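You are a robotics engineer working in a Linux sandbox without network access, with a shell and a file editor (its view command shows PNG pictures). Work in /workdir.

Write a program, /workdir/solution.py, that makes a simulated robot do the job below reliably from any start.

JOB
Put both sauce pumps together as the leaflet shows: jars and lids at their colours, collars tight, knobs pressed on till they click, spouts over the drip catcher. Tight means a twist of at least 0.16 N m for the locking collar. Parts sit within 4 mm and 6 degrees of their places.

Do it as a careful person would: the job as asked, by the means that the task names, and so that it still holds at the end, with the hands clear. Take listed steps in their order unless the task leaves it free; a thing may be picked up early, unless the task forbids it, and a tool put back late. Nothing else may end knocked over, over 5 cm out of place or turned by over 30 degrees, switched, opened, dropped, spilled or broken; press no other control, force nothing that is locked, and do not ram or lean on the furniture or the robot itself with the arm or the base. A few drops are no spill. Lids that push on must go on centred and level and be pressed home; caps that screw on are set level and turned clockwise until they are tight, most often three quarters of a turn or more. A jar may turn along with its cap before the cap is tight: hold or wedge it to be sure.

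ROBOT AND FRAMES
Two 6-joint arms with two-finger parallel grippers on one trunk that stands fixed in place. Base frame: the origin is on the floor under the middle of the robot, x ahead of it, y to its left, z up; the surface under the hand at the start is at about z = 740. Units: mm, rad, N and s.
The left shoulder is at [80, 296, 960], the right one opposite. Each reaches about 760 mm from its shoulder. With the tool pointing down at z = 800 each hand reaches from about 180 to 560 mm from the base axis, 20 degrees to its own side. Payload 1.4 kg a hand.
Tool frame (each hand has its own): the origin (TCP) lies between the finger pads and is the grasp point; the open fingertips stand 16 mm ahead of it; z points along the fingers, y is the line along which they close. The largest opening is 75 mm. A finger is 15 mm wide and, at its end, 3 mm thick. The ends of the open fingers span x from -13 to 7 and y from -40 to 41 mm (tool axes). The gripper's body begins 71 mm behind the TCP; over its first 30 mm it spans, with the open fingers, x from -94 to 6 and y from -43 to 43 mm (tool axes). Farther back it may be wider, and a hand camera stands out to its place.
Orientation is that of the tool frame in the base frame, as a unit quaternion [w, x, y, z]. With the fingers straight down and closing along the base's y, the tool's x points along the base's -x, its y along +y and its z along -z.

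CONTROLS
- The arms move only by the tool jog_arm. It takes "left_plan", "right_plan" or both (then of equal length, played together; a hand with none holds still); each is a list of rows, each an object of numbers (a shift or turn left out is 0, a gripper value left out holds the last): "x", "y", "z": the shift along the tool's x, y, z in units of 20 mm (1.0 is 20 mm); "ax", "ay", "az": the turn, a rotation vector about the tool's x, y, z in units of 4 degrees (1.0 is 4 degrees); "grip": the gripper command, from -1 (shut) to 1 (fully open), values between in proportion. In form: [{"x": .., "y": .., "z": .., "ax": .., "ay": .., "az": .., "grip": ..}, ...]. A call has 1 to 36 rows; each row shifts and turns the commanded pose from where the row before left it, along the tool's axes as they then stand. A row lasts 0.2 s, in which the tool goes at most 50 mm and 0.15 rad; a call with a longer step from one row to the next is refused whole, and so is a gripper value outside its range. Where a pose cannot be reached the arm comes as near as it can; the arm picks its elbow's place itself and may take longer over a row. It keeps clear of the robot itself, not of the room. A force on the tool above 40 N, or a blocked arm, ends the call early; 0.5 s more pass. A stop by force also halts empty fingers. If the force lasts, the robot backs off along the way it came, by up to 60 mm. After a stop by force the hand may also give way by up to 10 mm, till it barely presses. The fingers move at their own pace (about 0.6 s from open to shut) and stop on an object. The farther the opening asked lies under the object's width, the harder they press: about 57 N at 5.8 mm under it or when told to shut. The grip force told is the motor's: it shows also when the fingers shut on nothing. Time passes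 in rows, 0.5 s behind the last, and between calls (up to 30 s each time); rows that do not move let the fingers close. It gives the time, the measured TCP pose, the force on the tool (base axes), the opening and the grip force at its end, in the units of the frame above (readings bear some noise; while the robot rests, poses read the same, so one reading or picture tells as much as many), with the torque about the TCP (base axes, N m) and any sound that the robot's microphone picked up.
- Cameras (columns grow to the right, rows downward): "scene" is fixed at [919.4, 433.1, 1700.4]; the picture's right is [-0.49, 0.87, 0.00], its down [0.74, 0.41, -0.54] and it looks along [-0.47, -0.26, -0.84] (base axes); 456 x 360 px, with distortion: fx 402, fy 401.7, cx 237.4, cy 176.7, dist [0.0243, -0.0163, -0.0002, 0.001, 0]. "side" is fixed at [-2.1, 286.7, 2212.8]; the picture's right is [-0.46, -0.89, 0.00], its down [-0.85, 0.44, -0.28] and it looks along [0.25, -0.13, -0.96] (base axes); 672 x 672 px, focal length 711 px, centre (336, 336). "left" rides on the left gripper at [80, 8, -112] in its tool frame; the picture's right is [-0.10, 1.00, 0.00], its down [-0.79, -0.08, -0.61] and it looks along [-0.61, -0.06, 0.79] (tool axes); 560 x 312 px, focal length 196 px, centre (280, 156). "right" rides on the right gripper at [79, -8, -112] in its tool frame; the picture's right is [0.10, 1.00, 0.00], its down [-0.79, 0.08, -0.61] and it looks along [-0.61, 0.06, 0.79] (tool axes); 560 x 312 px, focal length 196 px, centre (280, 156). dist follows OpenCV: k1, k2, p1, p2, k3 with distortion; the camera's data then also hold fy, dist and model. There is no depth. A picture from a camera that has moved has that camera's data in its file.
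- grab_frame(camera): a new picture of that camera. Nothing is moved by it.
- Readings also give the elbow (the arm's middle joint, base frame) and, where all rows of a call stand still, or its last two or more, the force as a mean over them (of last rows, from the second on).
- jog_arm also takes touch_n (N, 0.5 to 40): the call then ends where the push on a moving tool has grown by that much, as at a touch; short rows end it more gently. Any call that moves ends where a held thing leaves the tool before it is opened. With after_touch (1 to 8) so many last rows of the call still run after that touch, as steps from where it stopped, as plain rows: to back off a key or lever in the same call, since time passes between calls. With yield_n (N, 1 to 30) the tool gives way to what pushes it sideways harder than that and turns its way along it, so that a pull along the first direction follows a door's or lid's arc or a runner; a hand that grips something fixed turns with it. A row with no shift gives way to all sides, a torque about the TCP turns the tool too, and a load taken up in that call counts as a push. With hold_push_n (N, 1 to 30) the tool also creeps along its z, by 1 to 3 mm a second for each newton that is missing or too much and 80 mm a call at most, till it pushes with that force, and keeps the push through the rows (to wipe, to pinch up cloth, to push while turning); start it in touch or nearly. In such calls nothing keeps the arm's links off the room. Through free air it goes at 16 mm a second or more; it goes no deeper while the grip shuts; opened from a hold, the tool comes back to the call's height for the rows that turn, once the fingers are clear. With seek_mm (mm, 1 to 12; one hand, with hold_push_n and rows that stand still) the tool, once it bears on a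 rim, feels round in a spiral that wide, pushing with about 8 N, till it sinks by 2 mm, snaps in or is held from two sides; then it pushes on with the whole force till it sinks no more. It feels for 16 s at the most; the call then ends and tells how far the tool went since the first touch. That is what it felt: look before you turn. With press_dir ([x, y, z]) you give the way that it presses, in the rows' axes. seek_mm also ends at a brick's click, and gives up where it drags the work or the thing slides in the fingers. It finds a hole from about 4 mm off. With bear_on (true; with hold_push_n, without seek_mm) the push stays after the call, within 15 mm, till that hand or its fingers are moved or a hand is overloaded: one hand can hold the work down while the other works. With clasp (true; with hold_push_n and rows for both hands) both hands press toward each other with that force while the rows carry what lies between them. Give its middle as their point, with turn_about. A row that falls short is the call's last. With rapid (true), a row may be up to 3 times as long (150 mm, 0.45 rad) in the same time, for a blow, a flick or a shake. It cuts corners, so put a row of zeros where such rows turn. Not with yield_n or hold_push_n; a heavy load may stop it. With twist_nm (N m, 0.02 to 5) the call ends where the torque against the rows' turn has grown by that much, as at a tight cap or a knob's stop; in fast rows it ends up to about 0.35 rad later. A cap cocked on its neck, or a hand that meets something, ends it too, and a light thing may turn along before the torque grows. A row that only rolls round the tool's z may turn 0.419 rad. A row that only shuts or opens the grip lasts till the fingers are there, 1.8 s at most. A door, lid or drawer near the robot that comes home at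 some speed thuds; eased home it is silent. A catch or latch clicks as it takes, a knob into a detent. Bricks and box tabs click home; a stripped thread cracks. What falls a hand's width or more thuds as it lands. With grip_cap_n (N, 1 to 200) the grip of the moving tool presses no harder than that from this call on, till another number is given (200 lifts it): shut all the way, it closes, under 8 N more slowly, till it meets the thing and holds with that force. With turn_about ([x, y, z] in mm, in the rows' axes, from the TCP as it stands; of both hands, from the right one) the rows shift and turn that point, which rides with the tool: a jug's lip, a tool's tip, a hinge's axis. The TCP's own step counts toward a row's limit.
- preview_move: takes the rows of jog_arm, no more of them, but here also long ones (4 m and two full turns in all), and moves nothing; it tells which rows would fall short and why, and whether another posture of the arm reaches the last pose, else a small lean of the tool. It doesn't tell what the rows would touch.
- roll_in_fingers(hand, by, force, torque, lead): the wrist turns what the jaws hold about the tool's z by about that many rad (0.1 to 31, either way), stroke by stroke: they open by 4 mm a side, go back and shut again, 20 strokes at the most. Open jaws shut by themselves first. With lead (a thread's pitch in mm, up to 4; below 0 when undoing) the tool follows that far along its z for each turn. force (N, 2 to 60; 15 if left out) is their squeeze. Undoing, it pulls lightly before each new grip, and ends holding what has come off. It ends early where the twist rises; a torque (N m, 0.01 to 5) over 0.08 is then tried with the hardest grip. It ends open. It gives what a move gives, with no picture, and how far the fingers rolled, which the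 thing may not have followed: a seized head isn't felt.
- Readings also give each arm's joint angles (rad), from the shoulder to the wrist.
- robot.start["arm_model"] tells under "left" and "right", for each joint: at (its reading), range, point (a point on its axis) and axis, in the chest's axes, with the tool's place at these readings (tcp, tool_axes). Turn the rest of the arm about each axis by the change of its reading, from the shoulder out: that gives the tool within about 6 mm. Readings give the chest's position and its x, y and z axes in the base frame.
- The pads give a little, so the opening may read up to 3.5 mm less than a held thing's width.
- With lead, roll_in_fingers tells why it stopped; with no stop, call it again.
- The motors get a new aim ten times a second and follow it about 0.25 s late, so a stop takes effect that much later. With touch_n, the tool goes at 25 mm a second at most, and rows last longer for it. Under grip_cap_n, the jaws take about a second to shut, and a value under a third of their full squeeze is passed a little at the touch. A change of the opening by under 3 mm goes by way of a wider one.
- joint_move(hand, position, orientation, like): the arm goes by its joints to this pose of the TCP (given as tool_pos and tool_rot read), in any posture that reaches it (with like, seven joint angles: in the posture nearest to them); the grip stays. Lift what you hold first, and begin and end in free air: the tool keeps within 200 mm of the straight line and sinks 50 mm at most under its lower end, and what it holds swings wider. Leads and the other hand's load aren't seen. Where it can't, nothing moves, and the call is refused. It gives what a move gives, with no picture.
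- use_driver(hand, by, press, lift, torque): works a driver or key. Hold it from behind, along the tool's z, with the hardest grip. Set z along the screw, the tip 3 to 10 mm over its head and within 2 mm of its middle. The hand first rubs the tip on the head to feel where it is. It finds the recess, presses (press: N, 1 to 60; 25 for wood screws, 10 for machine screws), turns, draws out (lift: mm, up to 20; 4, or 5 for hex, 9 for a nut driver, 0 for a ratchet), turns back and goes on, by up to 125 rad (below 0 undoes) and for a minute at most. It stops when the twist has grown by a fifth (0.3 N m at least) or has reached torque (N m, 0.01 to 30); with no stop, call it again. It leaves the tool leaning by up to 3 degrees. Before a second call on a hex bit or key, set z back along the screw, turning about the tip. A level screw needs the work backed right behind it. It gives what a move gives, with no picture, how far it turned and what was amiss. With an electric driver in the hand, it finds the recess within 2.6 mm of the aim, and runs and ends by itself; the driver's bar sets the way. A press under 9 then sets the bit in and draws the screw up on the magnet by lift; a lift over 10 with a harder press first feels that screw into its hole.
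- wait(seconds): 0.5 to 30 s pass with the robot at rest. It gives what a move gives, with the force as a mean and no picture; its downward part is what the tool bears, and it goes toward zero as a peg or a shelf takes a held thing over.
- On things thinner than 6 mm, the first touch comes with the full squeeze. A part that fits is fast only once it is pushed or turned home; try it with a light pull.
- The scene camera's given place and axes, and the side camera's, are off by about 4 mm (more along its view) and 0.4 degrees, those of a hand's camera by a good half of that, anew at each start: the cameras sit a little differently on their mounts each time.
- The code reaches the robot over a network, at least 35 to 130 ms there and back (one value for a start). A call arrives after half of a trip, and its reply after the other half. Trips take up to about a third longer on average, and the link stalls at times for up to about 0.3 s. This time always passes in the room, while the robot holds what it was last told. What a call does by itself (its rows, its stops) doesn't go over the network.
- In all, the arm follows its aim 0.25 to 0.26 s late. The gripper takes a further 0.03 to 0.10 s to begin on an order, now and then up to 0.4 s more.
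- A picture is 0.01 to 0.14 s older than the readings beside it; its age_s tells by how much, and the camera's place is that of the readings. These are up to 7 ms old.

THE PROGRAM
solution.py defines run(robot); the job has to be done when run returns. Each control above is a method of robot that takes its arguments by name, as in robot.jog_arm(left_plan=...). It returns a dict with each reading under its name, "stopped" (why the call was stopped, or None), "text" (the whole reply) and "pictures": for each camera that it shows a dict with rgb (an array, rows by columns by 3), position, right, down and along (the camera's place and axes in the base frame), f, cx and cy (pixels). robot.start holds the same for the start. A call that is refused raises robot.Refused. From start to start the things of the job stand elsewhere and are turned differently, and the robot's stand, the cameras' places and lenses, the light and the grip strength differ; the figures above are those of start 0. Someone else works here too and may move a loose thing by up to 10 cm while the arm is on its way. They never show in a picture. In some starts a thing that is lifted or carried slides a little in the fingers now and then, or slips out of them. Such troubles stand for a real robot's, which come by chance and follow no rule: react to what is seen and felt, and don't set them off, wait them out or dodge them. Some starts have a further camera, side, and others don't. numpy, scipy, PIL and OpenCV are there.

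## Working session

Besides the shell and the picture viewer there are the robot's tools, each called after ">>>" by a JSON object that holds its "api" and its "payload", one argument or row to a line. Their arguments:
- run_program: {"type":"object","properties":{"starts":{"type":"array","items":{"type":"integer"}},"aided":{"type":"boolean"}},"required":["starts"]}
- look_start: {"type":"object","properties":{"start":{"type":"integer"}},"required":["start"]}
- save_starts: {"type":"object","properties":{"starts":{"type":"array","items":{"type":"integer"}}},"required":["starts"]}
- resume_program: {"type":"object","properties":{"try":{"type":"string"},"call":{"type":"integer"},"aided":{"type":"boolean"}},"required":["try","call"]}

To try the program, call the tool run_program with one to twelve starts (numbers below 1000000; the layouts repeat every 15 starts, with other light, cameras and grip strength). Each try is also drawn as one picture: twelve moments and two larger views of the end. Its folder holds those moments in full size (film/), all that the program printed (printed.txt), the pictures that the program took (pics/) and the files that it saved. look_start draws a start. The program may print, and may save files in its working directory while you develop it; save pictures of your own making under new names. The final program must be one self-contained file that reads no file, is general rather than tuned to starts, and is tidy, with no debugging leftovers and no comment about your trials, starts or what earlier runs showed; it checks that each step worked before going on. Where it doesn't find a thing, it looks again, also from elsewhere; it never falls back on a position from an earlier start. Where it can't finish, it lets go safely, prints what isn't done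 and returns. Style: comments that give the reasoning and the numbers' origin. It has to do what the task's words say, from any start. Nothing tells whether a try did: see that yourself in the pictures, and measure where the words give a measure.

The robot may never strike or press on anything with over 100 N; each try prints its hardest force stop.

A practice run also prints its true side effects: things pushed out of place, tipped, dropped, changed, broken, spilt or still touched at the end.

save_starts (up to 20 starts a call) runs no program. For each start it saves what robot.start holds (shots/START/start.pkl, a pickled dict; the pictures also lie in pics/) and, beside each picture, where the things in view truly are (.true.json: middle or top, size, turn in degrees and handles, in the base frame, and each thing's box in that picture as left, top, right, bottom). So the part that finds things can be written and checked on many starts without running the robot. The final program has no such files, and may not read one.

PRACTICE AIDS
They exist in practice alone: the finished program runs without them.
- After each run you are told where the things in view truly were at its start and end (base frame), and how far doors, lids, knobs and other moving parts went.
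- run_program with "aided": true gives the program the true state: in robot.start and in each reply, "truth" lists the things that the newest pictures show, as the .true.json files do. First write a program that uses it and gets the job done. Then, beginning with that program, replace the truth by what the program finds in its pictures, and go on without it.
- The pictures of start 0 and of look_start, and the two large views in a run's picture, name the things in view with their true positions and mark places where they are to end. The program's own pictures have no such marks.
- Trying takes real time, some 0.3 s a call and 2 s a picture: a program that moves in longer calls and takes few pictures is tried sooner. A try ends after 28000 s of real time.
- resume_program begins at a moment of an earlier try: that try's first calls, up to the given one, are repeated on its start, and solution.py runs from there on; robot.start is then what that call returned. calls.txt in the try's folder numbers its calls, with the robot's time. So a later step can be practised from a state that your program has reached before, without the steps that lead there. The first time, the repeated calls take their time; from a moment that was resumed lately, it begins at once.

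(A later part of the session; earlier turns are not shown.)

```bash
cd /workdir; cat src/arm.py src/parts.py src/grips.py
```

```text
# ---------------------------------------------------------------- moving an arm

# A joint comes to rest short of its command by this much (rad), when moved down and up: its friction.
LAG = np.array([[-4, -13, -11, -6, -7, -5], [4, 13, 6, 7.5, 7, 6]]) / 1000
LEVER = np.array([400, 450, 330, 240, 170, 60])  # mm that the tool and its load move for one rad of each joint

# Why the true tool is not where it is read, as (usual value, spread); all are refined from the pictures.
OFFSET, FLEX, PLAY, BASE, WOBBLE = slice(0, 6), slice(6, 12), slice(12, 18), slice(18, 24), slice(24, 30)
ARM_USUAL = np.concatenate([np.radians([0, 0, -0.5, 0.7, 0, 0]),  # joint zeros
                            np.radians([0, 0.05, 0.22, 0.55, 0.3, 0.3]),  # give under gravity, per N m
                            np.radians([-0.17, -0.03, 0, -0.03, -0.08, 0]),  # play, taken up against the motor
                            np.zeros(12)])  # the arm's foot, and a rest that changes with the posture
ARM_SPREAD = np.concatenate([np.radians([1.0, 1.0, 1.5, 2.0, 1.3, 1.5]), np.radians([0.01, 0.05, 0.2, 0.4, 0.5, 0.4]),
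                             np.radians([0.05, 0.04, 0.05, 0.06, 0.06, 0.06]),
                             [3, 3, 3, 0.004, 0.004, 0.004], [0.9, 0.9, 0.9, 0.003, 0.003, 0.003]])


class Trouble(Exception):
    """A step did not go as planned; the caller looks again and tries anew."""


class Lost(Trouble):
    """A thing is not where it was thought to be."""

    def __init__(self, thing, message=None):
        super().__init__(message or f'the {thing.name} was lost from sight')
        self.thing = thing


class Arm:
    """One arm. Poses that go in and out are true ones; the readings' error and the joints' lag are made up for here."""

    def __init__(self, robot, hand):
        self.robot, self.hand = robot, hand
        self.error = ARM_USUAL.copy()
        self.lag = np.zeros(6)  # command less reading
        self.usual = LAG.copy()  # the lags that this arm has shown of late; they change with posture and load
        self.aim, self.sure = None, False  # the commanded pose, and whether it is known for certain
        self.held, self.gripped = None, 0.0  # the part in the hand, and the jaws' width when they took it
        self.heard, self.parked, self.failures = set(), False, []
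        self.take(robot.start)
        self.mount = Node(inv(self.read) @ camera_pose(robot.start['pictures'][hand]))  # where the camera sits on the hand
        self.last_q = self.q  # the posture for which the wobble was last known

    def correct(self, step):
        self.error = self.error + step

    def take(self, reply):
        self.reply = reply
        self.width = float(reply[self.hand + '_grip_width'])
        self.force = np.array(reply[self.hand + '_contact_force'], float)
        self.read = frame(reply[self.hand + '_tool_pos'], quat_to_matrix(reply[self.hand + '_tool_rot']))
        self.q = inverse(self.hand, self.read)
        self.heard.update(sound for sound in ('snap', 'click', 'thud') if sound in str(reply.get('heard')))
        if 'now the measured one' in (reply.get('stopped') or ''):
            self.aim = self.read
        if self.aim is not None:
            self.lag = inverse(self.hand, self.aim) - self.q

    def joint_terms(self, q, lag):
        return np.hstack([np.eye(6), np.diag(gravity_torque(self.hand, q)), np.diag(np.tanh(lag / 0.003))])

    def foot(self):
        base = frame(arm_base(self.hand))
        return nudge(base, self.error[BASE]) @ inv(base)

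    def pose(self):
        """Where the tool truly is."""
        q = self.q + self.joint_terms(self.q, self.lag) @ self.error[:18]
        return self.foot() @ nudge(forward(self.hand, q)[0], self.error[WOBBLE])

    def sensitivity(self):
        """How pose() changes with each term of the error."""
        return np.hstack([tool_jacobian(self.hand, self.q) @ self.joint_terms(self.q, self.lag),
                          adjoint(inv(self.read) @ frame(arm_base(self.hand))), np.eye(6)])

    def joints_for(self, T):
        """The joint readings at which the tool truly has the pose T, but for the joints' play."""
        true = inverse(self.hand, inv(self.foot()) @ T @ inv(nudge(np.eye(4), self.error[WOBBLE])))
        q = true - self.joint_terms(true, np.zeros(6)) @ self.error[:18]
        return true - self.joint_terms(q, np.zeros(6)) @ self.error[:18]

    def joint_room(self, tools):
        """As joint_room, for true poses; the readings' error is taken to be as in the present posture."""
        return joint_room(inverse(self.hand, tools) - self.joint_terms(self.q, np.zeros(6)) @ self.error[:18])

    def awkwardness(self, tools):
        """A cost that grows as the joints near their stops; endless where the poses are out of reach."""
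        room = self.joint_room(tools)
        return np.where(room < 0.03, np.inf, 14 * np.maximum(0.3 - room, 0) ** 2)

    def dislike(self, tools):
        """A cost for poses like those in which something has failed, so that the next try is made another way."""
        return sum(1.0 * (np.abs((tools - T)[..., :3, :] / [0.25, 0.25, 0.25, 20]).max((-1, -2)) < 1) for T in self.failures)

    def command(self, q):
        """The pose to command for these joint readings, kept short of the stops and of the stretched elbow."""
        return forward(self.hand, np.clip(q, Q_LOW + [0.012, 0.012, FORE_BEND + 0.12, 0.012, 0.012, 0.012], Q_HIGH - 0.012))[0]

    def play(self, lag):
        return self.error[PLAY] * np.tanh(lag / 0.003)

    def jog(self, rows, **options):
        try:
            self.take(self.robot.jog_arm(**{self.hand + '_plan': rows}, **options))
        except self.robot.Refused as refusal:
            self.lose_aim()
            raise Trouble(f'a move of the {self.hand} arm was refused: {refusal}')
        return self.reply['stopped']

    def usual_aim(self):
        return self.command(self.q + np.clip(self.lag, *self.usual))

    def lose_aim(self):
        """After a call in which the robot chose its own way, the commanded pose can only be guessed."""
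        self.aim, self.sure = self.usual_aim(), False

    def resync(self):
        """Makes the commanded pose known again; for free air only. If that is refused, the guess has to do for now."""
        self.aim = self.usual_aim()
        try:
            self.take(self.robot.joint_move(hand=self.hand, position=[float(v) for v in self.aim[:3, 3]],
                                            orientation=[float(v) for v in matrix_to_quat(self.aim[:3, :3])]))
        except self.robot.Refused:
            return
        self.sure = True

    def rows_to(self, commands):
        """Rows that lead the commanded pose through the given ones, within the limits of 50 mm and 0.15 rad a row."""
        rows = []
        for T in commands:
            whole = gap(self.aim, T)
            n = max(1, math.ceil(max(np.linalg.norm(whole[:3]) / 49, np.linalg.norm(whole[3:]) / 0.148)))
            for k in range(n):
                step = gap(self.aim, T) / (n - k)
                self.aim = nudge(self.aim, step)
                rows.append(dict(zip(('x', 'y', 'z', 'ax', 'ay', 'az'),
                                     map(float, np.concatenate([step[:3] / 20, np.degrees(step[3:]) / 4])))))
        return rows

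    def twist(self):
        """The torque (N m) that meets a clockwise turn, as seen from above."""
        return float(self.reply[self.hand + '_torque'][2])

    def run(self, rows, **options):
        for first in range(0, len(rows), 36):
            stopped = self.jog(rows[first:first + 36], **options)
            if stopped and options:
                return stopped
            if stopped or any('out of reach' in key and key.startswith(self.hand) for key in self.reply):
                self.lose_aim()
                raise Trouble(f'the {self.hand} arm was stopped: {stopped or "out of reach"}')

    def follow(self, path, opening=None, still=0, share=1.0, touching=False, **options):
        """Goes through true tool poses, one to a row. Each command leads by the lag that its joint will have; a joint
        is not turned back for less than 0.3 mm. The lags that show at the end of a free move are learnt."""
        lag = np.clip(self.lag, *(self.usual + [[-0.004], [0.004]]))
        middle, first = self.usual.mean(0), self.q
        at, sense, commands = self.q + self.play(self.lag), np.sign(lag - middle), []
        for T in path:
            way = self.joints_for(T) - at
            moving = np.abs(way) * LEVER > np.where(way * sense > 0, 0.1, 0.3)
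            at, sense = at + way * moving, np.where(moving, np.sign(way), sense)
            lag = np.where(moving, middle + share * sense * (self.usual[1] - middle), lag)
            commands.append(self.command(at + lag - self.play(lag)))
        rows = self.rows_to(commands) + [{'x': 0.0} for _ in range(still)]
        if opening is not None:
            rows[0]['grip'] = float(opening / 37.5 - 1)
        stopped = self.run(rows, **options)
        if still and not touching:
            surplus = self.lag - np.where(sense > 0, self.usual[1], self.usual[0])
            news = np.clip(surplus, -0.012, 0.012) * ((np.abs(self.q - first) > 0.004) | (surplus * sense > 0))
            self.usual = np.clip(self.usual + news * np.where([sense < 0, sense > 0], 0.45, 0.2), LAG - 0.018, LAG + 0.018)
        return stopped

    def go(self, *stops, pace=20.0, still=1, touching=False):
        """Straight lines through true poses, at about pace mm a row."""
        path = []
        for A, B in zip((self.pose(),) + stops, stops):
            n = max(1, math.ceil(length(gap(A, B)) / pace))
            path += [between(A, B, (k + 1) / n) for k in range(n)]
        self.follow(path, still=still, touching=touching)

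    def miss(self, T, point=(0, 0, 0)):
        """How far (room axes) a point of the tool is from where it would be at the pose T."""
        return apply(self.pose(), point) - apply(T, point)

    def settle(self, T, within, point=(0, 0, 0), tries=4):
        """Creeps up on the pose T till the point (tool axes) is within so many mm along each of the room's axes.
        Reversals are made a little short, since a joint is easy to move on, and hard to take back."""
        for _ in range(tries):
            if np.linalg.norm(self.miss(T, point) / within) < 1 and np.linalg.norm(gap(self.pose(), T)[3:]) < 0.015:
                return
            self.follow([T], share=0.8, still=2)

    def circle(self, radius, shift):
        """Shifts the command and leads it round a level circle; the soft arm follows it by a few millimetres."""
        middle = shifted(self.aim, shift)
        self.run(self.rows_to([shifted(middle, radius * rot_z(a)[:, 0]) for a in range(0, 405, 45)] + [middle] * 2))

    def press(self, point, depth, sounds=frozenset()):
        """Pushes straight down, by 3 mm of command (about 1.2 N) at a time, and tells whether one of the sounds ended
        it. A leaning arm swerves under load, so the point of the tool is steered back. Ends with the load taken off."""
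        start = self.pose()
        for _ in range(0, depth, 3):
            if self.heard & sounds:
                break
            self.run(self.rows_to([shifted(self.aim, -3 * UP - 0.8 * self.miss(start, point) * [1, 1, 0])] * 2))
            note('press', self.miss(start, point), self.force, self.heard)
        self.follow([self.pose()], still=1, touching=True)
        return bool(self.heard & sounds)

    def empty(self):
        return self.width < 0.4 * self.gripped

    def set_grip(self, opening, squeeze=200):
        self.jog([{'grip': float(opening / 37.5 - 1)}], grip_cap_n=squeeze)


# ---------------------------------------------------------------- the parts

# Sizes were measured in close pictures. Each part's frame has its origin under its middle, z up, y to the back.
TABLE, MAT = 740.0, 8.0
POCKET_X, POCKET_Y, POCKET_FLOOR = 50.2, 31.3, 10.0
TRAY_Y, TRAY_FLOOR = -61.0, 7.0
BARREL_Y, RISER_Y = 20.0, -28.0


def outline_of(corners):
    return list(zip(corners, corners[1:] + corners[:1]))


STAND = Shape([prism(0, 31.55, 95, 61.95, 0, 52), prism(0, -61.95, 95, 31.55, 0, 13)],
              [prism(s * POCKET_X, POCKET_Y, 28.5, 53.4, POCKET_FLOOR, 52) for s in (-1, 1)]
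              + [prism(0, TRAY_Y, 82.5, 27.3, TRAY_FLOOR, 13)], step=3.1,
              lines=[line for s in (-1, 1) for line in outline_of(
                  [(s * x, -30.4, z) for x, z in ((20, 32.5), (80, 32.5), (80, 48), (20, 48))])])
JAR = Shape([prism(0, 0, 26.7, 51.7, 0, 85, 6.5)], [prism(0, 0, 24.3, 49.3, 3, 85, 5)], step=2.6)
LID = Shape([prism(0, 0, 28, 53, 0.5, 9)], [disc(0, BARREL_Y, 15.7, 0.5, 9), disc(0, RISER_Y, 10.1, 0.5, 9)], step=2.1)
BODY = Shape([prism(0, 0, 23, 48, 0, 7.3, 8), disc(0, BARREL_Y, 14.8, 7.3, 104), disc(0, RISER_Y, 9.5, 7.3, 92.3)],
             [disc(0, BARREL_Y, 10.8, 10, 104), disc(0, RISER_Y, 5.8, 60, 92.3)], step=2.1)
CATCHER = Shape([prism(0, 0, 79.5, 24.6, 0, 18, 7)], [prism(0, 0, 77.5, 22.6, 2, 18, 6)], step=2.6)
PLUNGER = Shape([disc(0, 0, 10.4, 0, 16), disc(0, 0, 4.9, 16, 89)], step=2.1)
BALL = Shape([], bars=[((0, 0, 0), (0, 0, 0), 6.9)], ball=6.9)
SPRING = Shape([disc(0, 0, 10.1, -22.2, 22.2)], step=1.6, slack=0.4,
               core=(np.array([(x, y, z) for x in (-7, 7) for y in (-7, 7) for z in np.linspace(-22, 22, 20)]), np.ones((80, 3)) / 3 ** 0.5))
COLLAR = Shape([disc(0, 0, 19.9, 0, 18.7)], [disc(0, 0, 5.7, 15.5, 18.7), disc(0, 0, 15.5, 0, 15.5)], step=1.6)
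KNOB = Shape([disc(0, 0, 9, 0, 13.5), disc(0, 0, 15.2, 13.5, 22.3)], step=1.6)
SPOUT_AXIS = np.array([(0, 0, 0), (0, 0, 34)] + [(0, -14 + 14 * math.cos(a), 48 + 14 * math.sin(a)) for a in np.linspace(0, math.pi / 2, 4)]
                      + [(0, -57 - 8 * math.sin(a), 54 + 8 * math.cos(a)) for a in np.linspace(0, math.pi / 2, 3)] + [(0, -65, 42)])
SPOUT_LEGS = list(zip(SPOUT_AXIS, SPOUT_AXIS[1:]))
SPOUT = Shape([disc(0, 0, 5.4, 0, 24), disc(0, 0, 9, 24, 28), disc(0, 0, 5.9, 28, 34), disc(0, -65, 5.9, 42, 54)],
              bars=[(a, b, 5.9) for a, b in SPOUT_LEGS[1:-1]], step=1.6,
              tube=(np.vstack([spread(a, b, 1.0) for a, b in SPOUT_LEGS]),
                    np.array([unit(b - a) for a, b in SPOUT_LEGS for _ in spread(a, b, 1.0)]), 5.7))
PLUNGER_HOLDERS = [(-116.7, 105.6), (-46.7, 105.6)]
SPOUT_HOLDERS = [(42.7, 116.6), (114.4, 116.6)]
# In the small mat's frame: the table as far as it is free, as left, right, front and back. It stands in a corner of
# the room, and a tray of cloths stands on its right end.
FREE_TABLE = (-887, 283, -199, 605)
SURROUNDINGS = np.array([prism(-1387, 0, 500, 2000, -800, 2000), prism(0, 1105, 2000, 500, -800, 2000), prism(483, -20, 200, 205, -800, 80)])
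LID_RAILS = [(105.5, -74.8), (105.5, 68.3)]
SMALL_MAT = Shape([prism(0, 0, 150, 150, 0, MAT)] + [disc(x, y, 14.4, MAT, 18.7) for x, y in PLUNGER_HOLDERS]
                  + [disc(x, -40, 6.7, MAT, 19.5) for x in (-116.4, -56.4)]
                  + [disc(x, y, 10, MAT, 33) for x, y in SPOUT_HOLDERS],
                  [disc(x, y, 5.8, 10, 33) for x, y in SPOUT_HOLDERS]
                  + [disc(x, y, 10.9, MAT, 18.7) for x, y in PLUNGER_HOLDERS], step=4.1)
LID_MAT = Shape([prism(0, 0, 150, 150, 0, MAT)]
                + [prism(x, y + s * 42.5, 36, 4, MAT, 19.5) for x, y in LID_RAILS for s in (-1, 1)], step=4.1)
LEAFLET = Shape([prism(0, 0, 210, 149.5, -2, 0)], step=8.0,
                lines=[((x, -142.5, 0), (x, 119.5, 0)) for x in (-101, 0, 101)] + [((-202, y, 0), (202, y, 0)) for y in (-55.5, 32, 119.5)])


class Kind:
    """What is known of a kind of part: how many there are, its tint, the poses in which it usually rests on level
    ground, and those in which it may land after a fall. With each pose goes the turn about the vertical after which
    it looks the same (0 if it is round)."""

    def __init__(self, name, count, shape, tint, rests, falls=(), round_=False, step=4.0, least_score=0.38):
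        self.name, self.count, self.shape, self.tint, self.rests, self.round = name, count, shape, tint, rests, round_
        self.cloud, self.step = shape.surface(step), step
        self.least_score = least_score  # the share of its edges that a picture has to show
        self.falls = [(lifted(-(self.cloud @ R[2]).min(), R), period) for R, period in falls]
        self.holders = {'plunger': PLUNGER_HOLDERS, 'spout': SPOUT_HOLDERS}.get(name, [])
        self.set_down = rests[:2 if name in ('spring', 'spout') else 1]
        # A spout that is held upright can't be laid flat; it is leant over as far as the hand goes, and let fall the rest.
        self.topples = [(lifted(5.5, rot_y(s * 58)), 360) for s in (-1, 1)] if name == 'spout' else []


def lifted(z, R=None):
    return frame((0, 0, z), R)


LEVEL, UPSIDE_DOWN = np.eye(4), rot_y(180)
FIXED = ('small mat', 'lid mat', 'leaflet')
KINDS = {k.name: k for k in [
    Kind('small mat', 1, SMALL_MAT, 'green', [(LEVEL, 360)]),
    Kind('lid mat', 1, LID_MAT, 'green', [(LEVEL, 360)]),
    Kind('leaflet', 1, LEAFLET, 'grey', [(lifted(142, rot_x(66)), 360)], step=10.0, least_score=0.3),
    *[Kind(colour + ' jar', 1, JAR, colour, [(LEVEL, 180)], [(rot_y(90), 360), (rot_x(90), 360)], least_score=0.3)
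      for colour in ('red', 'yellow')],
    *[Kind(colour + ' lid', 1, LID, colour, [(LEVEL, 360), (lifted(12), 360)]) for colour in ('red', 'yellow')],
    Kind('stand', 1, STAND, 'grey', [(LEVEL, 360)]),
    Kind('catcher', 1, CATCHER, 'dark', [(LEVEL, 180)], least_score=0.35),
    Kind('body', 2, BODY, 'grey', [(LEVEL, 360)], [(R, 360) for R in (rot_y(95), rot_y(-95), rot_x(97), rot_x(-98))], step=3.0),
    Kind('collar', 2, COLLAR, 'dark', [(LEVEL, 0)], [(UPSIDE_DOWN, 0), (rot_y(90), 360)], True, 3.0),
    Kind('knob', 2, KNOB, 'dark', [(LEVEL, 0)], [(UPSIDE_DOWN, 0), (rot_y(90), 360), (rot_y(65), 360)], True, 3.0),
    Kind('plunger', 2, PLUNGER, 'grey', [(LEVEL, 0)], [(rot_y(94.3), 360)], True, 3.0),
    Kind('spout', 2, SPOUT, 'grey', [(lifted(10.8, rot_y(s * 95)), 360) for s in (-1, 1)], step=3.0, least_score=0.35),
    Kind('spring', 2, SPRING, 'grey', [(lifted(22.5), 0), (lifted(10.4, rot_y(90)), 180)], (), True, 3.0, 0.32),
    Kind('ball', 2, BALL, 'grey', [(lifted(7), 0)], (), True, 3.0, 0.32)]}


# ---------------------------------------------------------------- how each part can be held

X_AXIS, Y_AXIS = np.eye(3)[:2]
PITCHES = np.arange(-22, 22) * 90 / 11  # these steps take in 33 degrees, the most that the hand can lean at table level
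# Where on the pads a part may lie, as x, z and a cost: low parts can only be had by the tips, or by one corner.
DEEP, MIDWAY = [(-3, 2, 0)], [(-3, 5, 0), (-2, 9, 0.15), (-8, 9, 0.25)]
BY_TIPS = [(-2, 9, 0), (-2, 11, 0.15), (-8, 9.5, 0.2), (2, 11, 0.25), (-8, 11, 0.4), (3, 12.3, 0.7)]


def hold(point, axis, width, pads, spare=18.0, cost=0.0):
    """Grips that close along the axis on the point, coming from all round; they open by spare mm over the width."""
    start = unit(np.cross(axis, Y_AXIS)) if abs(axis[2]) > 0.9 else -UP
    for y in (np.array(axis, float), -np.array(axis, float)):
        for angle in PITCHES:
            z = rot(y * math.radians(angle)) @ start
            for x, depth, extra in pads:
                T = frame(point, np.array([np.cross(y, z), y, z]).T) @ frame((-x, 0, -depth))
                yield T, width, min(width + spare, 75.0), cost + extra


def spins(step=20):
    return [frame(R=rot_z(a)) for a in range(0, 360, step)]


class Grips:
    """The grips of a kind in which the hand touches the part with its pads alone, as tool poses in the part's frame,
    and the turns after which the part is as it was."""

    def __init__(self, name, turns, *holds):
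        shape, rests, usable = KINDS[name].shape, [rest for rest, _ in KINDS[name].rests + KINDS[name].falls], []
        ups = np.array([(rest @ turn)[2, :3] for rest in [LEVEL] + rests for turn in turns])
        for T, width, opening, cost in (grip for grips in holds for grip in grips):
            if (ups @ T[:3, 2]).min() > -0.2:
                continue  # it would come from below, however the part lies
            shut, wide = hand_points(width), hand_points(opening)
            points = np.vstack([shut - [0, 0, 0, 0.8]] + [wide - [0, 0, back, 0] for back in (0, 12, 30)])
            p = apply(T, points[:, :3])
            near = np.linalg.norm(p - shape.middle, axis=1) < shape.radius + points[:, 3]
            if (shape.distance(p[near]) >= points[near, 3]).all():
                usable.append((T, width, opening, cost))
        self.tools, self.widths, self.openings, self.costs = map(np.array, zip(*usable))
        self.turns = np.array(turns)
        # Which of them can take the part from level ground, or leave it there.
        heights = np.array([(rest @ turn)[2] for rest in rests for turn in turns]) @ self.tools
        self.grounded = ((heights[..., :3] @ HAND_CORNERS[:, :3].T + heights[..., 3:] - HAND_CORNERS[:, 3]).min(2) > -2).any(1)


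def all_grips():
    grips = {
        'stand': Grips('stand', [LEVEL], *[hold((0, y, 39), X_AXIS, 43.4, DEEP, cost=abs(y - 20) / 40) for y in (20, 0, 45)]),
        # In its tray the catcher is too close to the stand's wall for a finger, so it is pinched by its own wall.
        'catcher': Grips('catcher', spins(180), hold((0, 0, 11), Y_AXIS, 49.2, BY_TIPS[:3], 22),
                         *[hold((x, -23.6, 15), Y_AXIS, 2.0, BY_TIPS[:3], 16, 0.1 + abs(x) / 100) for x in (0, -40, 40)],
                         hold((78.5, 0, 15), X_AXIS, 2.0, BY_TIPS[:3], 16, 0.8)),
        'body': Grips('body', [LEVEL], *[hold((0, y, z), rot_z(a)[:, 0], width, MIDWAY[:1], 22, cost) for a in range(0, 180, 15)
                                         for y, z, width, cost in ((BARREL_Y, 97, 29.6, 0), (RISER_Y, 82, 19, 0.6))]),
        'plunger': Grips('plunger', spins(), hold((0, 0, 74), Y_AXIS, 9.8, MIDWAY[:1], 22),
                         *[hold((0, 0, z), Y_AXIS, 9.8, BY_TIPS, 22, 0.5) for z in (28, 56, 76)]),
        # A ball has one way of being held; it is the ball that may be turned any way.
        'ball': Grips('ball', [spin @ frame(R=rot_y(a)) for spin in spins(10) for a in PITCHES[17:30]],
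                      [grip for grip in hold((0, 0, 0), Y_AXIS, 13.8, BY_TIPS, 16) if grip[0][2, 2] < -0.999 and grip[0][1, 1] > 0]),
        'spring': Grips('spring', [spin @ flip for spin in spins() for flip in (LEVEL, frame(R=rot_x(180)))],
                        [grip for grip in hold((0, 0, 12), Y_AXIS, 20.2, MIDWAY) if grip[0][2, 2] < 0.01 and grip[0][1, 1] > 0]),
        # A collar is screwed on by a roll about the tool's own axis.
        'collar': Grips('collar', spins(), hold((0, 0, 10.5), X_AXIS, 39.6, [(0, 8.5, 0), (-8, 9, 0.2), (2, 11, 0.4)])),
        'knob': Grips('knob', spins(), hold((0, 0, 18), X_AXIS, 30.4, MIDWAY + BY_TIPS[3:5]), hold((0, 0, 5), X_AXIS, 18, BY_TIPS, 16, 1.0)),
        # A spout lies on its side, and leans by 5 degrees on its flange. It is put in from above by its top tube, with
        # the hand leaning away from the knob, and to one side so that the nozzle does not hide the inlet from the camera.
        'spout': Grips('spout', [LEVEL], *[hold((0, 0, z), rot_z(a) @ Y_AXIS, width, BY_TIPS[:4], 16, cost + abs(a) / 20)
                                           for z, width, cost in ((11, 10.8, 0), (6, 10.8, 0.3), (26, 18, 0.8)) for a in (0, -12, 12)],
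                       *[hold((0, y, 62), rot_y(a) @ UP, 11.8, BY_TIPS[1:], 18, 0.5) for y in (-27, -35, -43) for a in (-5, 5)],
                       [(frame((0, -26, 62), rot_y(side) @ rot_x(back) @ rot_z(90) @ DOWN) @ frame((3, 0, -4)), 11.8, 34, 0)
                        for side in (-25, 25) for back in (10, 17, 25, 33)])}
    jar = Grips('red jar', spins(180), *[hold((0, y, 71), X_AXIS, 53.4, DEEP, 20, abs(y) / 60) for y in (0, -25, 25)],
                *[hold((x, 0, 76), X_AXIS, 2.4, MIDWAY[:1], 20, 2.0) for x in (-25.5, 25.5)],
                *[hold((0, y, 76), Y_AXIS, 2.4, MIDWAY[:1], 20, 2.4) for y in (-50.5, 50.5)],
                # For a jar that has fallen over; on its side it is too wide for the jaws, so an end wall is pinched.
                *[hold((x, y, 80), Y_AXIS, 2.4, BY_TIPS[:1], 20, 3.0) for x in (-12, -5, 5, 12) for y in (-50.5, 50.5)],
                *[hold((0, y, 45), X_AXIS, 53.4, DEEP, 20, 3.0) for y in (-32, 32)])
    lid = Grips('red lid', [LEVEL], *[hold((0, y, 4.7), X_AXIS, 56, BY_TIPS[1:] + [(-2, 12.5, 0.3)], 17, abs(y) / 50) for y in (0, -15, 15)])
    return {**grips, 'red jar': jar, 'yellow jar': jar, 'red lid': lid, 'yellow lid': lid}
```

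```bash
cd /workdir; cat src/world.py; cat src/seats.py src/job.py
```

```text
# ---------------------------------------------------------------- where things are

LIFT = 22.0  # mm by which a part is lifted off the ground, and out of the plungers' holders, before it is carried off


class Thing(Node):
    """A part in the room. While it is held, its pose is kept in the frame of that hand's tool."""

    def __init__(self, kind, T):
        super().__init__(T)
        self.kind, self.shape, self.name = kind, kind.shape, kind.name
        self.holder = None
        self.parent = None  # the part that it sits in or on, once it is in its place
        self.rise, self.tight = LIFT, False  # mm that it must go straight up to come free; whether it is screwed tight

    def pose(self):
        return self.T if self.holder is None else self.holder.pose() @ self.T


def own_axes(T, covariance):
    """A covariance given along the room's axes, along the axes of T."""
    A = adjoint(frame(R=T[:3, :3].T))
    return A @ covariance @ A.T


class World:
    """The arms, the things and the latest pictures, all tied together in one filter."""

    def __init__(self, robot):
        self.robot, self.filter = robot, Filter()
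        self.arms = {hand: Arm(robot, hand) for hand in SIDE}
        self.things, self.pictures = [], []
        self.red_side = None  # the sign of the red pocket's x in the stand's frame
        self.misses = []  # the kinds and places of things that were not there when a hand came for them
        for arm in self.arms.values():
            self.filter.put(arm, [], np.diag(ARM_SPREAD ** 2))
            self.filter.put(arm.mount, [], variances([2.3, 2.3, 3.0], 0.15))
            self.fit_mount(arm, Picture(robot.start['pictures'][arm.hand]))

    def other(self, arm):
        return next(a for a in self.arms.values() if a is not arm)

    def fit_mount(self, arm, picture):
        """The wide open fingers show where the camera sits."""
        fit = Fit([(picture, np.eye(4), [])], Fingers(arm.width), *self.filter.relation(arm.mount, ORIGIN))
        if fit.score > 0.55:
            self.filter.observe(arm.mount, ORIGIN, fit.T, fit.information, fit.pull)

    def tool_error(self, arm):
        """The terms of the tool pose's error. The wobble is forgotten as the arm leaves the posture it was seen in."""
        kept = np.ones(len(ARM_SPREAD))
        kept[WOBBLE] = math.exp(-np.linalg.norm(arm.q - arm.last_q) / 0.8)
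        arm.error, arm.last_q = arm.error * kept, arm.q
        self.filter.put(arm, [(arm, np.diag(kept))], np.diag((1 - kept ** 2) * ARM_SPREAD ** 2))
        return arm.sensitivity()

    def look(self, arm):
        picture = Picture(self.robot.grab_frame(camera=arm.hand)['pictures'][arm.hand])
        error = adjoint(inv(arm.mount.T)) @ self.tool_error(arm)
        picture.T, picture.arm = arm.pose() @ arm.mount.T, arm
        picture.covered = hand_mask(picture, arm.mount.T, arm.width)
        self.filter.put(picture, [(arm, error), (arm.mount, np.eye(6))], variances(0.15, 0.03))
        self.pictures.append(picture)
        return picture

    def forget_pictures(self):
        while self.pictures:
            self.filter.drop(self.pictures.pop())

    def add(self, kind, T, covariance):
        thing = Thing(kind, T)
        self.things.append(thing)
        self.filter.put(thing, [], covariance)
        return thing

    def remove(self, thing):
        self.things.remove(thing)
        self.filter.drop(thing)

    def put(self, thing, T, covariance, holder=None):
        """Starts afresh on a thing's pose: in the room, or in the frame of the holder's tool."""
        if thing.holder:
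            thing.holder.held = None
        thing.T, thing.holder, thing.parent = T, holder, None
        if holder:
            holder.held = thing
        self.filter.put(thing, [], self.spinless(thing.kind, covariance))

    def offer(self, thing):
        """A part that is held out at rest counts as a thing in the room, as well known as the hand that holds it."""
        arm = thing.holder
        error = adjoint(inv(thing.T)) @ self.tool_error(arm)
        thing.T, thing.holder = thing.pose(), None
        self.filter.put(thing, [(thing, np.eye(6)), (arm, error)], variances(0, 0))

    def lose(self, thing):
        self.misses.append((thing.kind, apply(thing.T, thing.shape.middle)))
        if not thing.parent and len(self.family(thing)) == 1:
            self.remove(thing)

    def move(self, thing, T, covariance):
        """The thing has been found at another place, with all that rides on it."""
        change = T @ inv(thing.T)
        for member in self.family(thing):
            member.T = change @ member.T
        self.loosen(thing, covariance)

    def tie(self, thing, parent, local, play):
        """The thing has that pose in its parent's frame, but for the play."""
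        self.put(thing, parent.T @ local, play)
        self.filter.put(thing, [(parent, adjoint(inv(local)))], self.spinless(thing.kind, play))
        thing.parent = parent

    def family(self, thing):
        """The thing and all that rides on it."""
        return [thing] + [t for child in self.things if child.parent is thing for t in self.family(child)]

    def loosen(self, thing, covariance):
        """The thing may have shifted by so much, and what rides on it along with it."""
        shove = Node(thing.T)
        self.filter.put(shove, [], self.spinless(thing.kind, covariance))
        for member in self.family(thing):
            self.filter.put(member, [(member, np.eye(6)), (shove, adjoint(inv(member.T) @ thing.T))], variances(0, 0))
        self.filter.drop(shove)

    def named(self, name):
        return [thing for thing in self.things if thing.name == name]

    def in_camera(self, picture, thing):
        return inv(picture.arm.mount.T) @ thing.T if thing.holder is picture.arm else inv(picture.T) @ thing.pose()

    def in_the_way(self, picture, shape, T, but=None):
        """The shapes and poses of the things that may hide a shape at T, all in the picture's frame."""
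        middle, others = apply(T, shape.middle), []
        for other in self.things:
            U = self.in_camera(picture, other)
            if other is not but and bar_distance(apply(U, [other.shape.middle]), (0, 0, 0), middle, other.shape.radius)[0] < shape.radius:
                others.append((other.shape, U))
        return others

    def fit(self, picture, thing):
        T, covariance = self.filter.relation(picture.arm.mount if thing.holder else picture, thing)
        return Fit([(picture, np.eye(4), self.in_the_way(picture, thing.shape, T, thing))], thing.shape, T, covariance)

    def accept(self, picture, thing, fit):
        self.filter.observe(picture.arm.mount if thing.holder else picture, thing, fit.T, fit.information, fit.pull)

    def study(self, picture, things=None):
        """Fits the things, the largest first, and takes in the good fits. Gives each thing's fit."""
        fits = {}
        for thing in sorted(self.things if things is None else things, key=lambda t: -t.shape.radius):
            if thing.holder in (None, picture.arm):
                fit = fits[thing] = self.fit(picture, thing)
                fit.good = fit.count > 20 and fit.score > thing.kind.least_score and fit.surprise < 5
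                if fit.good:
                    self.accept(picture, thing, fit)
        return fits

    def mats(self):
        return [thing for thing in self.things if thing.kind.tint == 'green']

    def ground(self, xy):
        """Height of the table or mat at each of the places."""
        z = np.full(len(xy), TABLE)
        for mat in self.mats():
            z[np.abs((xy - mat.T[:2, 3]) @ mat.T[:2, :2]).max(1) < 150] = TABLE + MAT
        return z

    def on_table(self, xy, margin):
        mat, (left, right, front, back) = self.mats()[0].T, FREE_TABLE
        local = (xy - mat[:2, 3]) @ mat[:2, :2]
        return ((local > [left + margin, front + margin]) & (local < [right - margin, back - margin])).all(-1)

    def underside(self, kind, T):
        """The ground's heights under the part's lowest points."""
        p = apply(T, kind.cloud)
        return self.ground(p[p[:, 2] < p[:, 2].min() + 6, :2])

    def over_stand(self, kind, T):
        return kind.name != 'stand' and any(np.abs(apply(inv(stand.T) @ T, kind.shape.middle)[:2]).max() < 93 for stand in self.named('stand'))

    def grounded(self, kind, T):
        """A scanned pose, moved up or down if it has come to lie over other ground."""
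        lowest = apply(T, kind.cloud)[:, 2].min()
        if lowest > TABLE + MAT + 3 or self.over_stand(kind, T):
            return T
        return shifted(T, UP * (self.underside(kind, T).mean() - lowest))

    def resting(self, kind, T, mm, deg):
        """Covariance of a resting part's pose. It is level, unless it lies across the edge of a mat or on the stand."""
        ground = np.hstack([self.underside(kind, shifted(T, (x, y, 0))) for x in (-mm, mm) for y in (-mm, mm)])
        rise, lean = (0.3, 0.15) if np.ptp(ground) == 0 and not self.over_stand(kind, T) else (0.7 * mm, deg)
        if kind.name == 'spout':
            rise, lean = max(rise, 1.0), max(lean, 2.0)
        middle = frame(apply(T, kind.shape.middle))
        A = adjoint(inv(T) @ middle)
        return self.spinless(kind, A @ variances([mm, mm, rise], [lean, lean, deg]) @ A.T)

    @staticmethod
    def spinless(kind, covariance):
        """A round part's turn about its axis can't be seen and does not matter, so it is held fixed."""
        free = np.array([1, 1, 1, kind.name != 'ball', kind.name != 'ball', not kind.round], float)
        return covariance * np.outer(free, free) + variances(0.01, 0.01)


# ---------------------------------------------------------------- where each part belongs

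class Seat:
    """A part's place in the frame of its parent. The part is let go at the pose local, to which it comes straight
    down from entry mm higher, and ends drop mm lower. It has play mm of room to each side."""

    def __init__(self, parent, local, entry, play, drop=0.0, upright=False):
        self.parent, self.local, self.entry, self.play, self.drop, self.upright = parent, local, entry, play, drop, upright

    def place(self):
        return Place([self.parent.T @ self.local], self.entry + 15, upright=self.upright)

    def holds(self, thing):
        """Whether the part has gone home. A part that is down can be no further to the side than its play allows, so
        its height and its angles are what counts; these are held well within the 4 mm and 6 degrees asked for."""
        off = gap(self.parent.T @ self.local, thing.T)
        return np.linalg.norm(off[:2]) < self.play + 4 and -6 < off[2] < 3.3 and math.degrees(np.linalg.norm(off[3:])) < 4.5


def in_barrel(z):
    return frame((0, BARREL_Y, z))


def seat_for(name, parent, side):
    return {'jar': lambda: Seat(parent, frame((side * POCKET_X, POCKET_Y, POCKET_FLOOR)), 42, 1.5),
            'catcher': lambda: Seat(parent, frame((0, TRAY_Y, TRAY_FLOOR)), 6, 2.5),
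            'body': lambda: Seat(parent, lifted(3), 82, 1.2),
            'lid': lambda: Seat(parent, lifted(82), 22, 0.6),
            'ball': lambda: Seat(parent, in_barrel(115.5), 0, 3.0, drop=100.5),
            'spring': lambda: Seat(parent, in_barrel(108), 18.5, 0.6, drop=60.5),
            'plunger': lambda: Seat(parent, in_barrel(70.5), 33.5, 0.4),
            'collar': lambda: Seat(parent, in_barrel(96), 62, 0.6, upright=True),
            'knob': lambda: Seat(parent, lifted(78), 11, 0.4),
            'spout': lambda: Seat(parent, frame((0, RISER_Y, 68.3)), 24, 0.4)}[name.split()[-1]]()


def stand_site(world):
    """Where the stand is best worked on, and the parts in its way. A collar can only be screwed on with the fingers
    straight down, which the left arm manages up to 430 mm from its axis; the nearer the right arm is as well, the
    fewer small parts have to be passed over. So the stand is drawn along the gap between the mats."""
    stand = world.named('stand')[0]
    loose = [t for t in world.things if t.name not in FIXED + ('stand',) and not t.parent]
    corners = np.array([(x, y, 0) for x in (-95, 95) for y in (-93.5, 93.5)])
    rim = np.vstack([spread(corners[a], corners[b], 20) for a, b in ((0, 1), (1, 3), (3, 2), (2, 0))] + [corners])
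    options = []
    for shift in np.mgrid[-250:60:10.0, -100:101:10.0, 0:1].reshape(3, -1).T:
        T = shifted(stand.T, shift)
        edge = apply(T, rim * 1.09)[:, :2]
        if shift.any() and (world.ground(edge).max() > TABLE or not world.on_table(edge, -9).all() or edge[:, 0].min() < 185):
            continue
        barrels = apply(T, [(s * POCKET_X, POCKET_Y + BARREL_Y, 0) for s in (-1, 1)])
        left, right = [np.linalg.norm((barrels - arm_base(hand))[:, :2], axis=1).max() for hand in SIDE]
        options.append(((max(left - 420, 0) / 30) ** 2 + (max(right - 450, 0) / 150) ** 2 + 0.5 * shift.any(), T))
    best = (np.inf,)
    for cost, T in sorted(options, key=lambda o: o[0]):
        if cost < best[0]:
            way = [between(stand.T, T, part) for part in (0.2, 0.4, 0.6, 0.8, 1)]
            near = [t for t in loose if np.linalg.norm(t.T[:2, 3] - way[2][:2, 3]) < 400 and (T != stand.T).any()]
            room = {t: min(STAND.distance(apply(inv(U) @ t.T, t.kind.cloud[::4])).min() for U in way) for t in near}
            now = {t: STAND.distance(apply(inv(stand.T) @ t.T, t.kind.cloud[::4])).min() for t in near}
            in_way = [t for t in near if room[t] < min(22, now[t] - 1)]
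            best = min(best, (cost + 0.7 * len(in_way), T, in_way), key=lambda o: o[0])
    return best[1:]


# ---------------------------------------------------------------- the job

class Job(Worker):
    """Works down the leaflet. What is to be done next is always read from how things stand, so that after a mishap
    the hands are freed, the table is looked over if need be, and the work simply goes on."""

    def __init__(self, robot):
        super().__init__(robot)
        self.in_doubt, self.sited = True, False

    def to_do(self):
        """The leaflet's steps that are still open, as a part's name, its pump's colour and its parent, if that is in place."""
        def on(parent, name):
            return next((t for t in self.world.named(name) if parent and t.parent is parent), None)

        stand = next(iter(self.world.named('stand')), None)
        steps = [] if on(stand, 'catcher') else [('catcher', '', stand)]
        for part in ('jar', 'body', 'lid', 'ball', 'spring', 'plunger', 'collar', 'knob', 'spout'):
            for colour in ('red', 'yellow'):
                jar = on(stand, colour + ' jar')
                body = on(jar, 'body')
                name = f'{colour} {part}' if part in ('jar', 'lid') else part
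                parent = {'jar': stand, 'body': jar, 'knob': on(body, 'plunger')}.get(part, body)
                if not on(parent, name) or part == 'collar' and not on(parent, name).tight:
                    steps.append((name, colour, parent))
        return steps

    def site_stand(self, stand):
        goal, in_way = stand_site(self.world)
        if in_way:
            self.planner.kept_free = [between(stand.T, goal, k / 3) for k in range(4)]
            return self.bring(in_way[0], None)
        self.planner.kept_free = []
        if (goal != stand.T).any():
            self.draw_stand(goal)
        self.sited = True

    def advance(self):
        self.trying = None
        self.free_hands()
        if self.in_doubt:
            self.survey()
            self.in_doubt = False
            return
        name, colour, parent = self.to_do()[0]
        parts = [t for t in self.world.named(name) if t.parent in (None, parent)]
        if not parts or not parent:
            self.in_doubt = True
            raise Trouble(f'no {name if parent else "stand"} is to be seen')
        if not self.sited:
            return self.site_stand(parent)
        seat = seat_for(name, parent, self.world.red_side * (1 if colour == 'red' else -1))
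        part = min(parts, key=lambda t: (not t.parent, np.linalg.norm((t.T - parent.T @ seat.local)[:2, 3])))
        if part.parent:
            self.screw(part)
        else:
            self.bring(part, seat)

    def finish(self):
        """Sets down what is still held and takes the hands clear; each of these is tried twice."""
        for act in [self.free_hands] * 2 + [lambda arm=arm: self.park(arm) for arm in self.world.arms.values()] * 2:
            try:
                act()
            except Trouble as trouble:
                print('While clearing the hands:', trouble)

    def do(self):
        mishaps = []
        for _ in range(120):
            if not self.to_do() or len(mishaps) > 20 or self.surveys > 9:
                break
            try:
                self.advance()
            except Trouble as trouble:
                note('TROUBLE', trouble)
                mishaps.append(str(trouble))
                if self.trying:
                    self.trying[0].failures.append(self.trying[1])
                if isinstance(trouble, Lost):
                    self.world.lose(trouble.thing)
                    self.in_doubt = True
            mark(self)
        self.finish()
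        if self.to_do():
            print('Not done:', ', '.join(f'{name} ({colour})' if colour else name for name, colour, _ in self.to_do()) + ';', mishaps[-1])


def run(robot):
    Job(robot).do()
```

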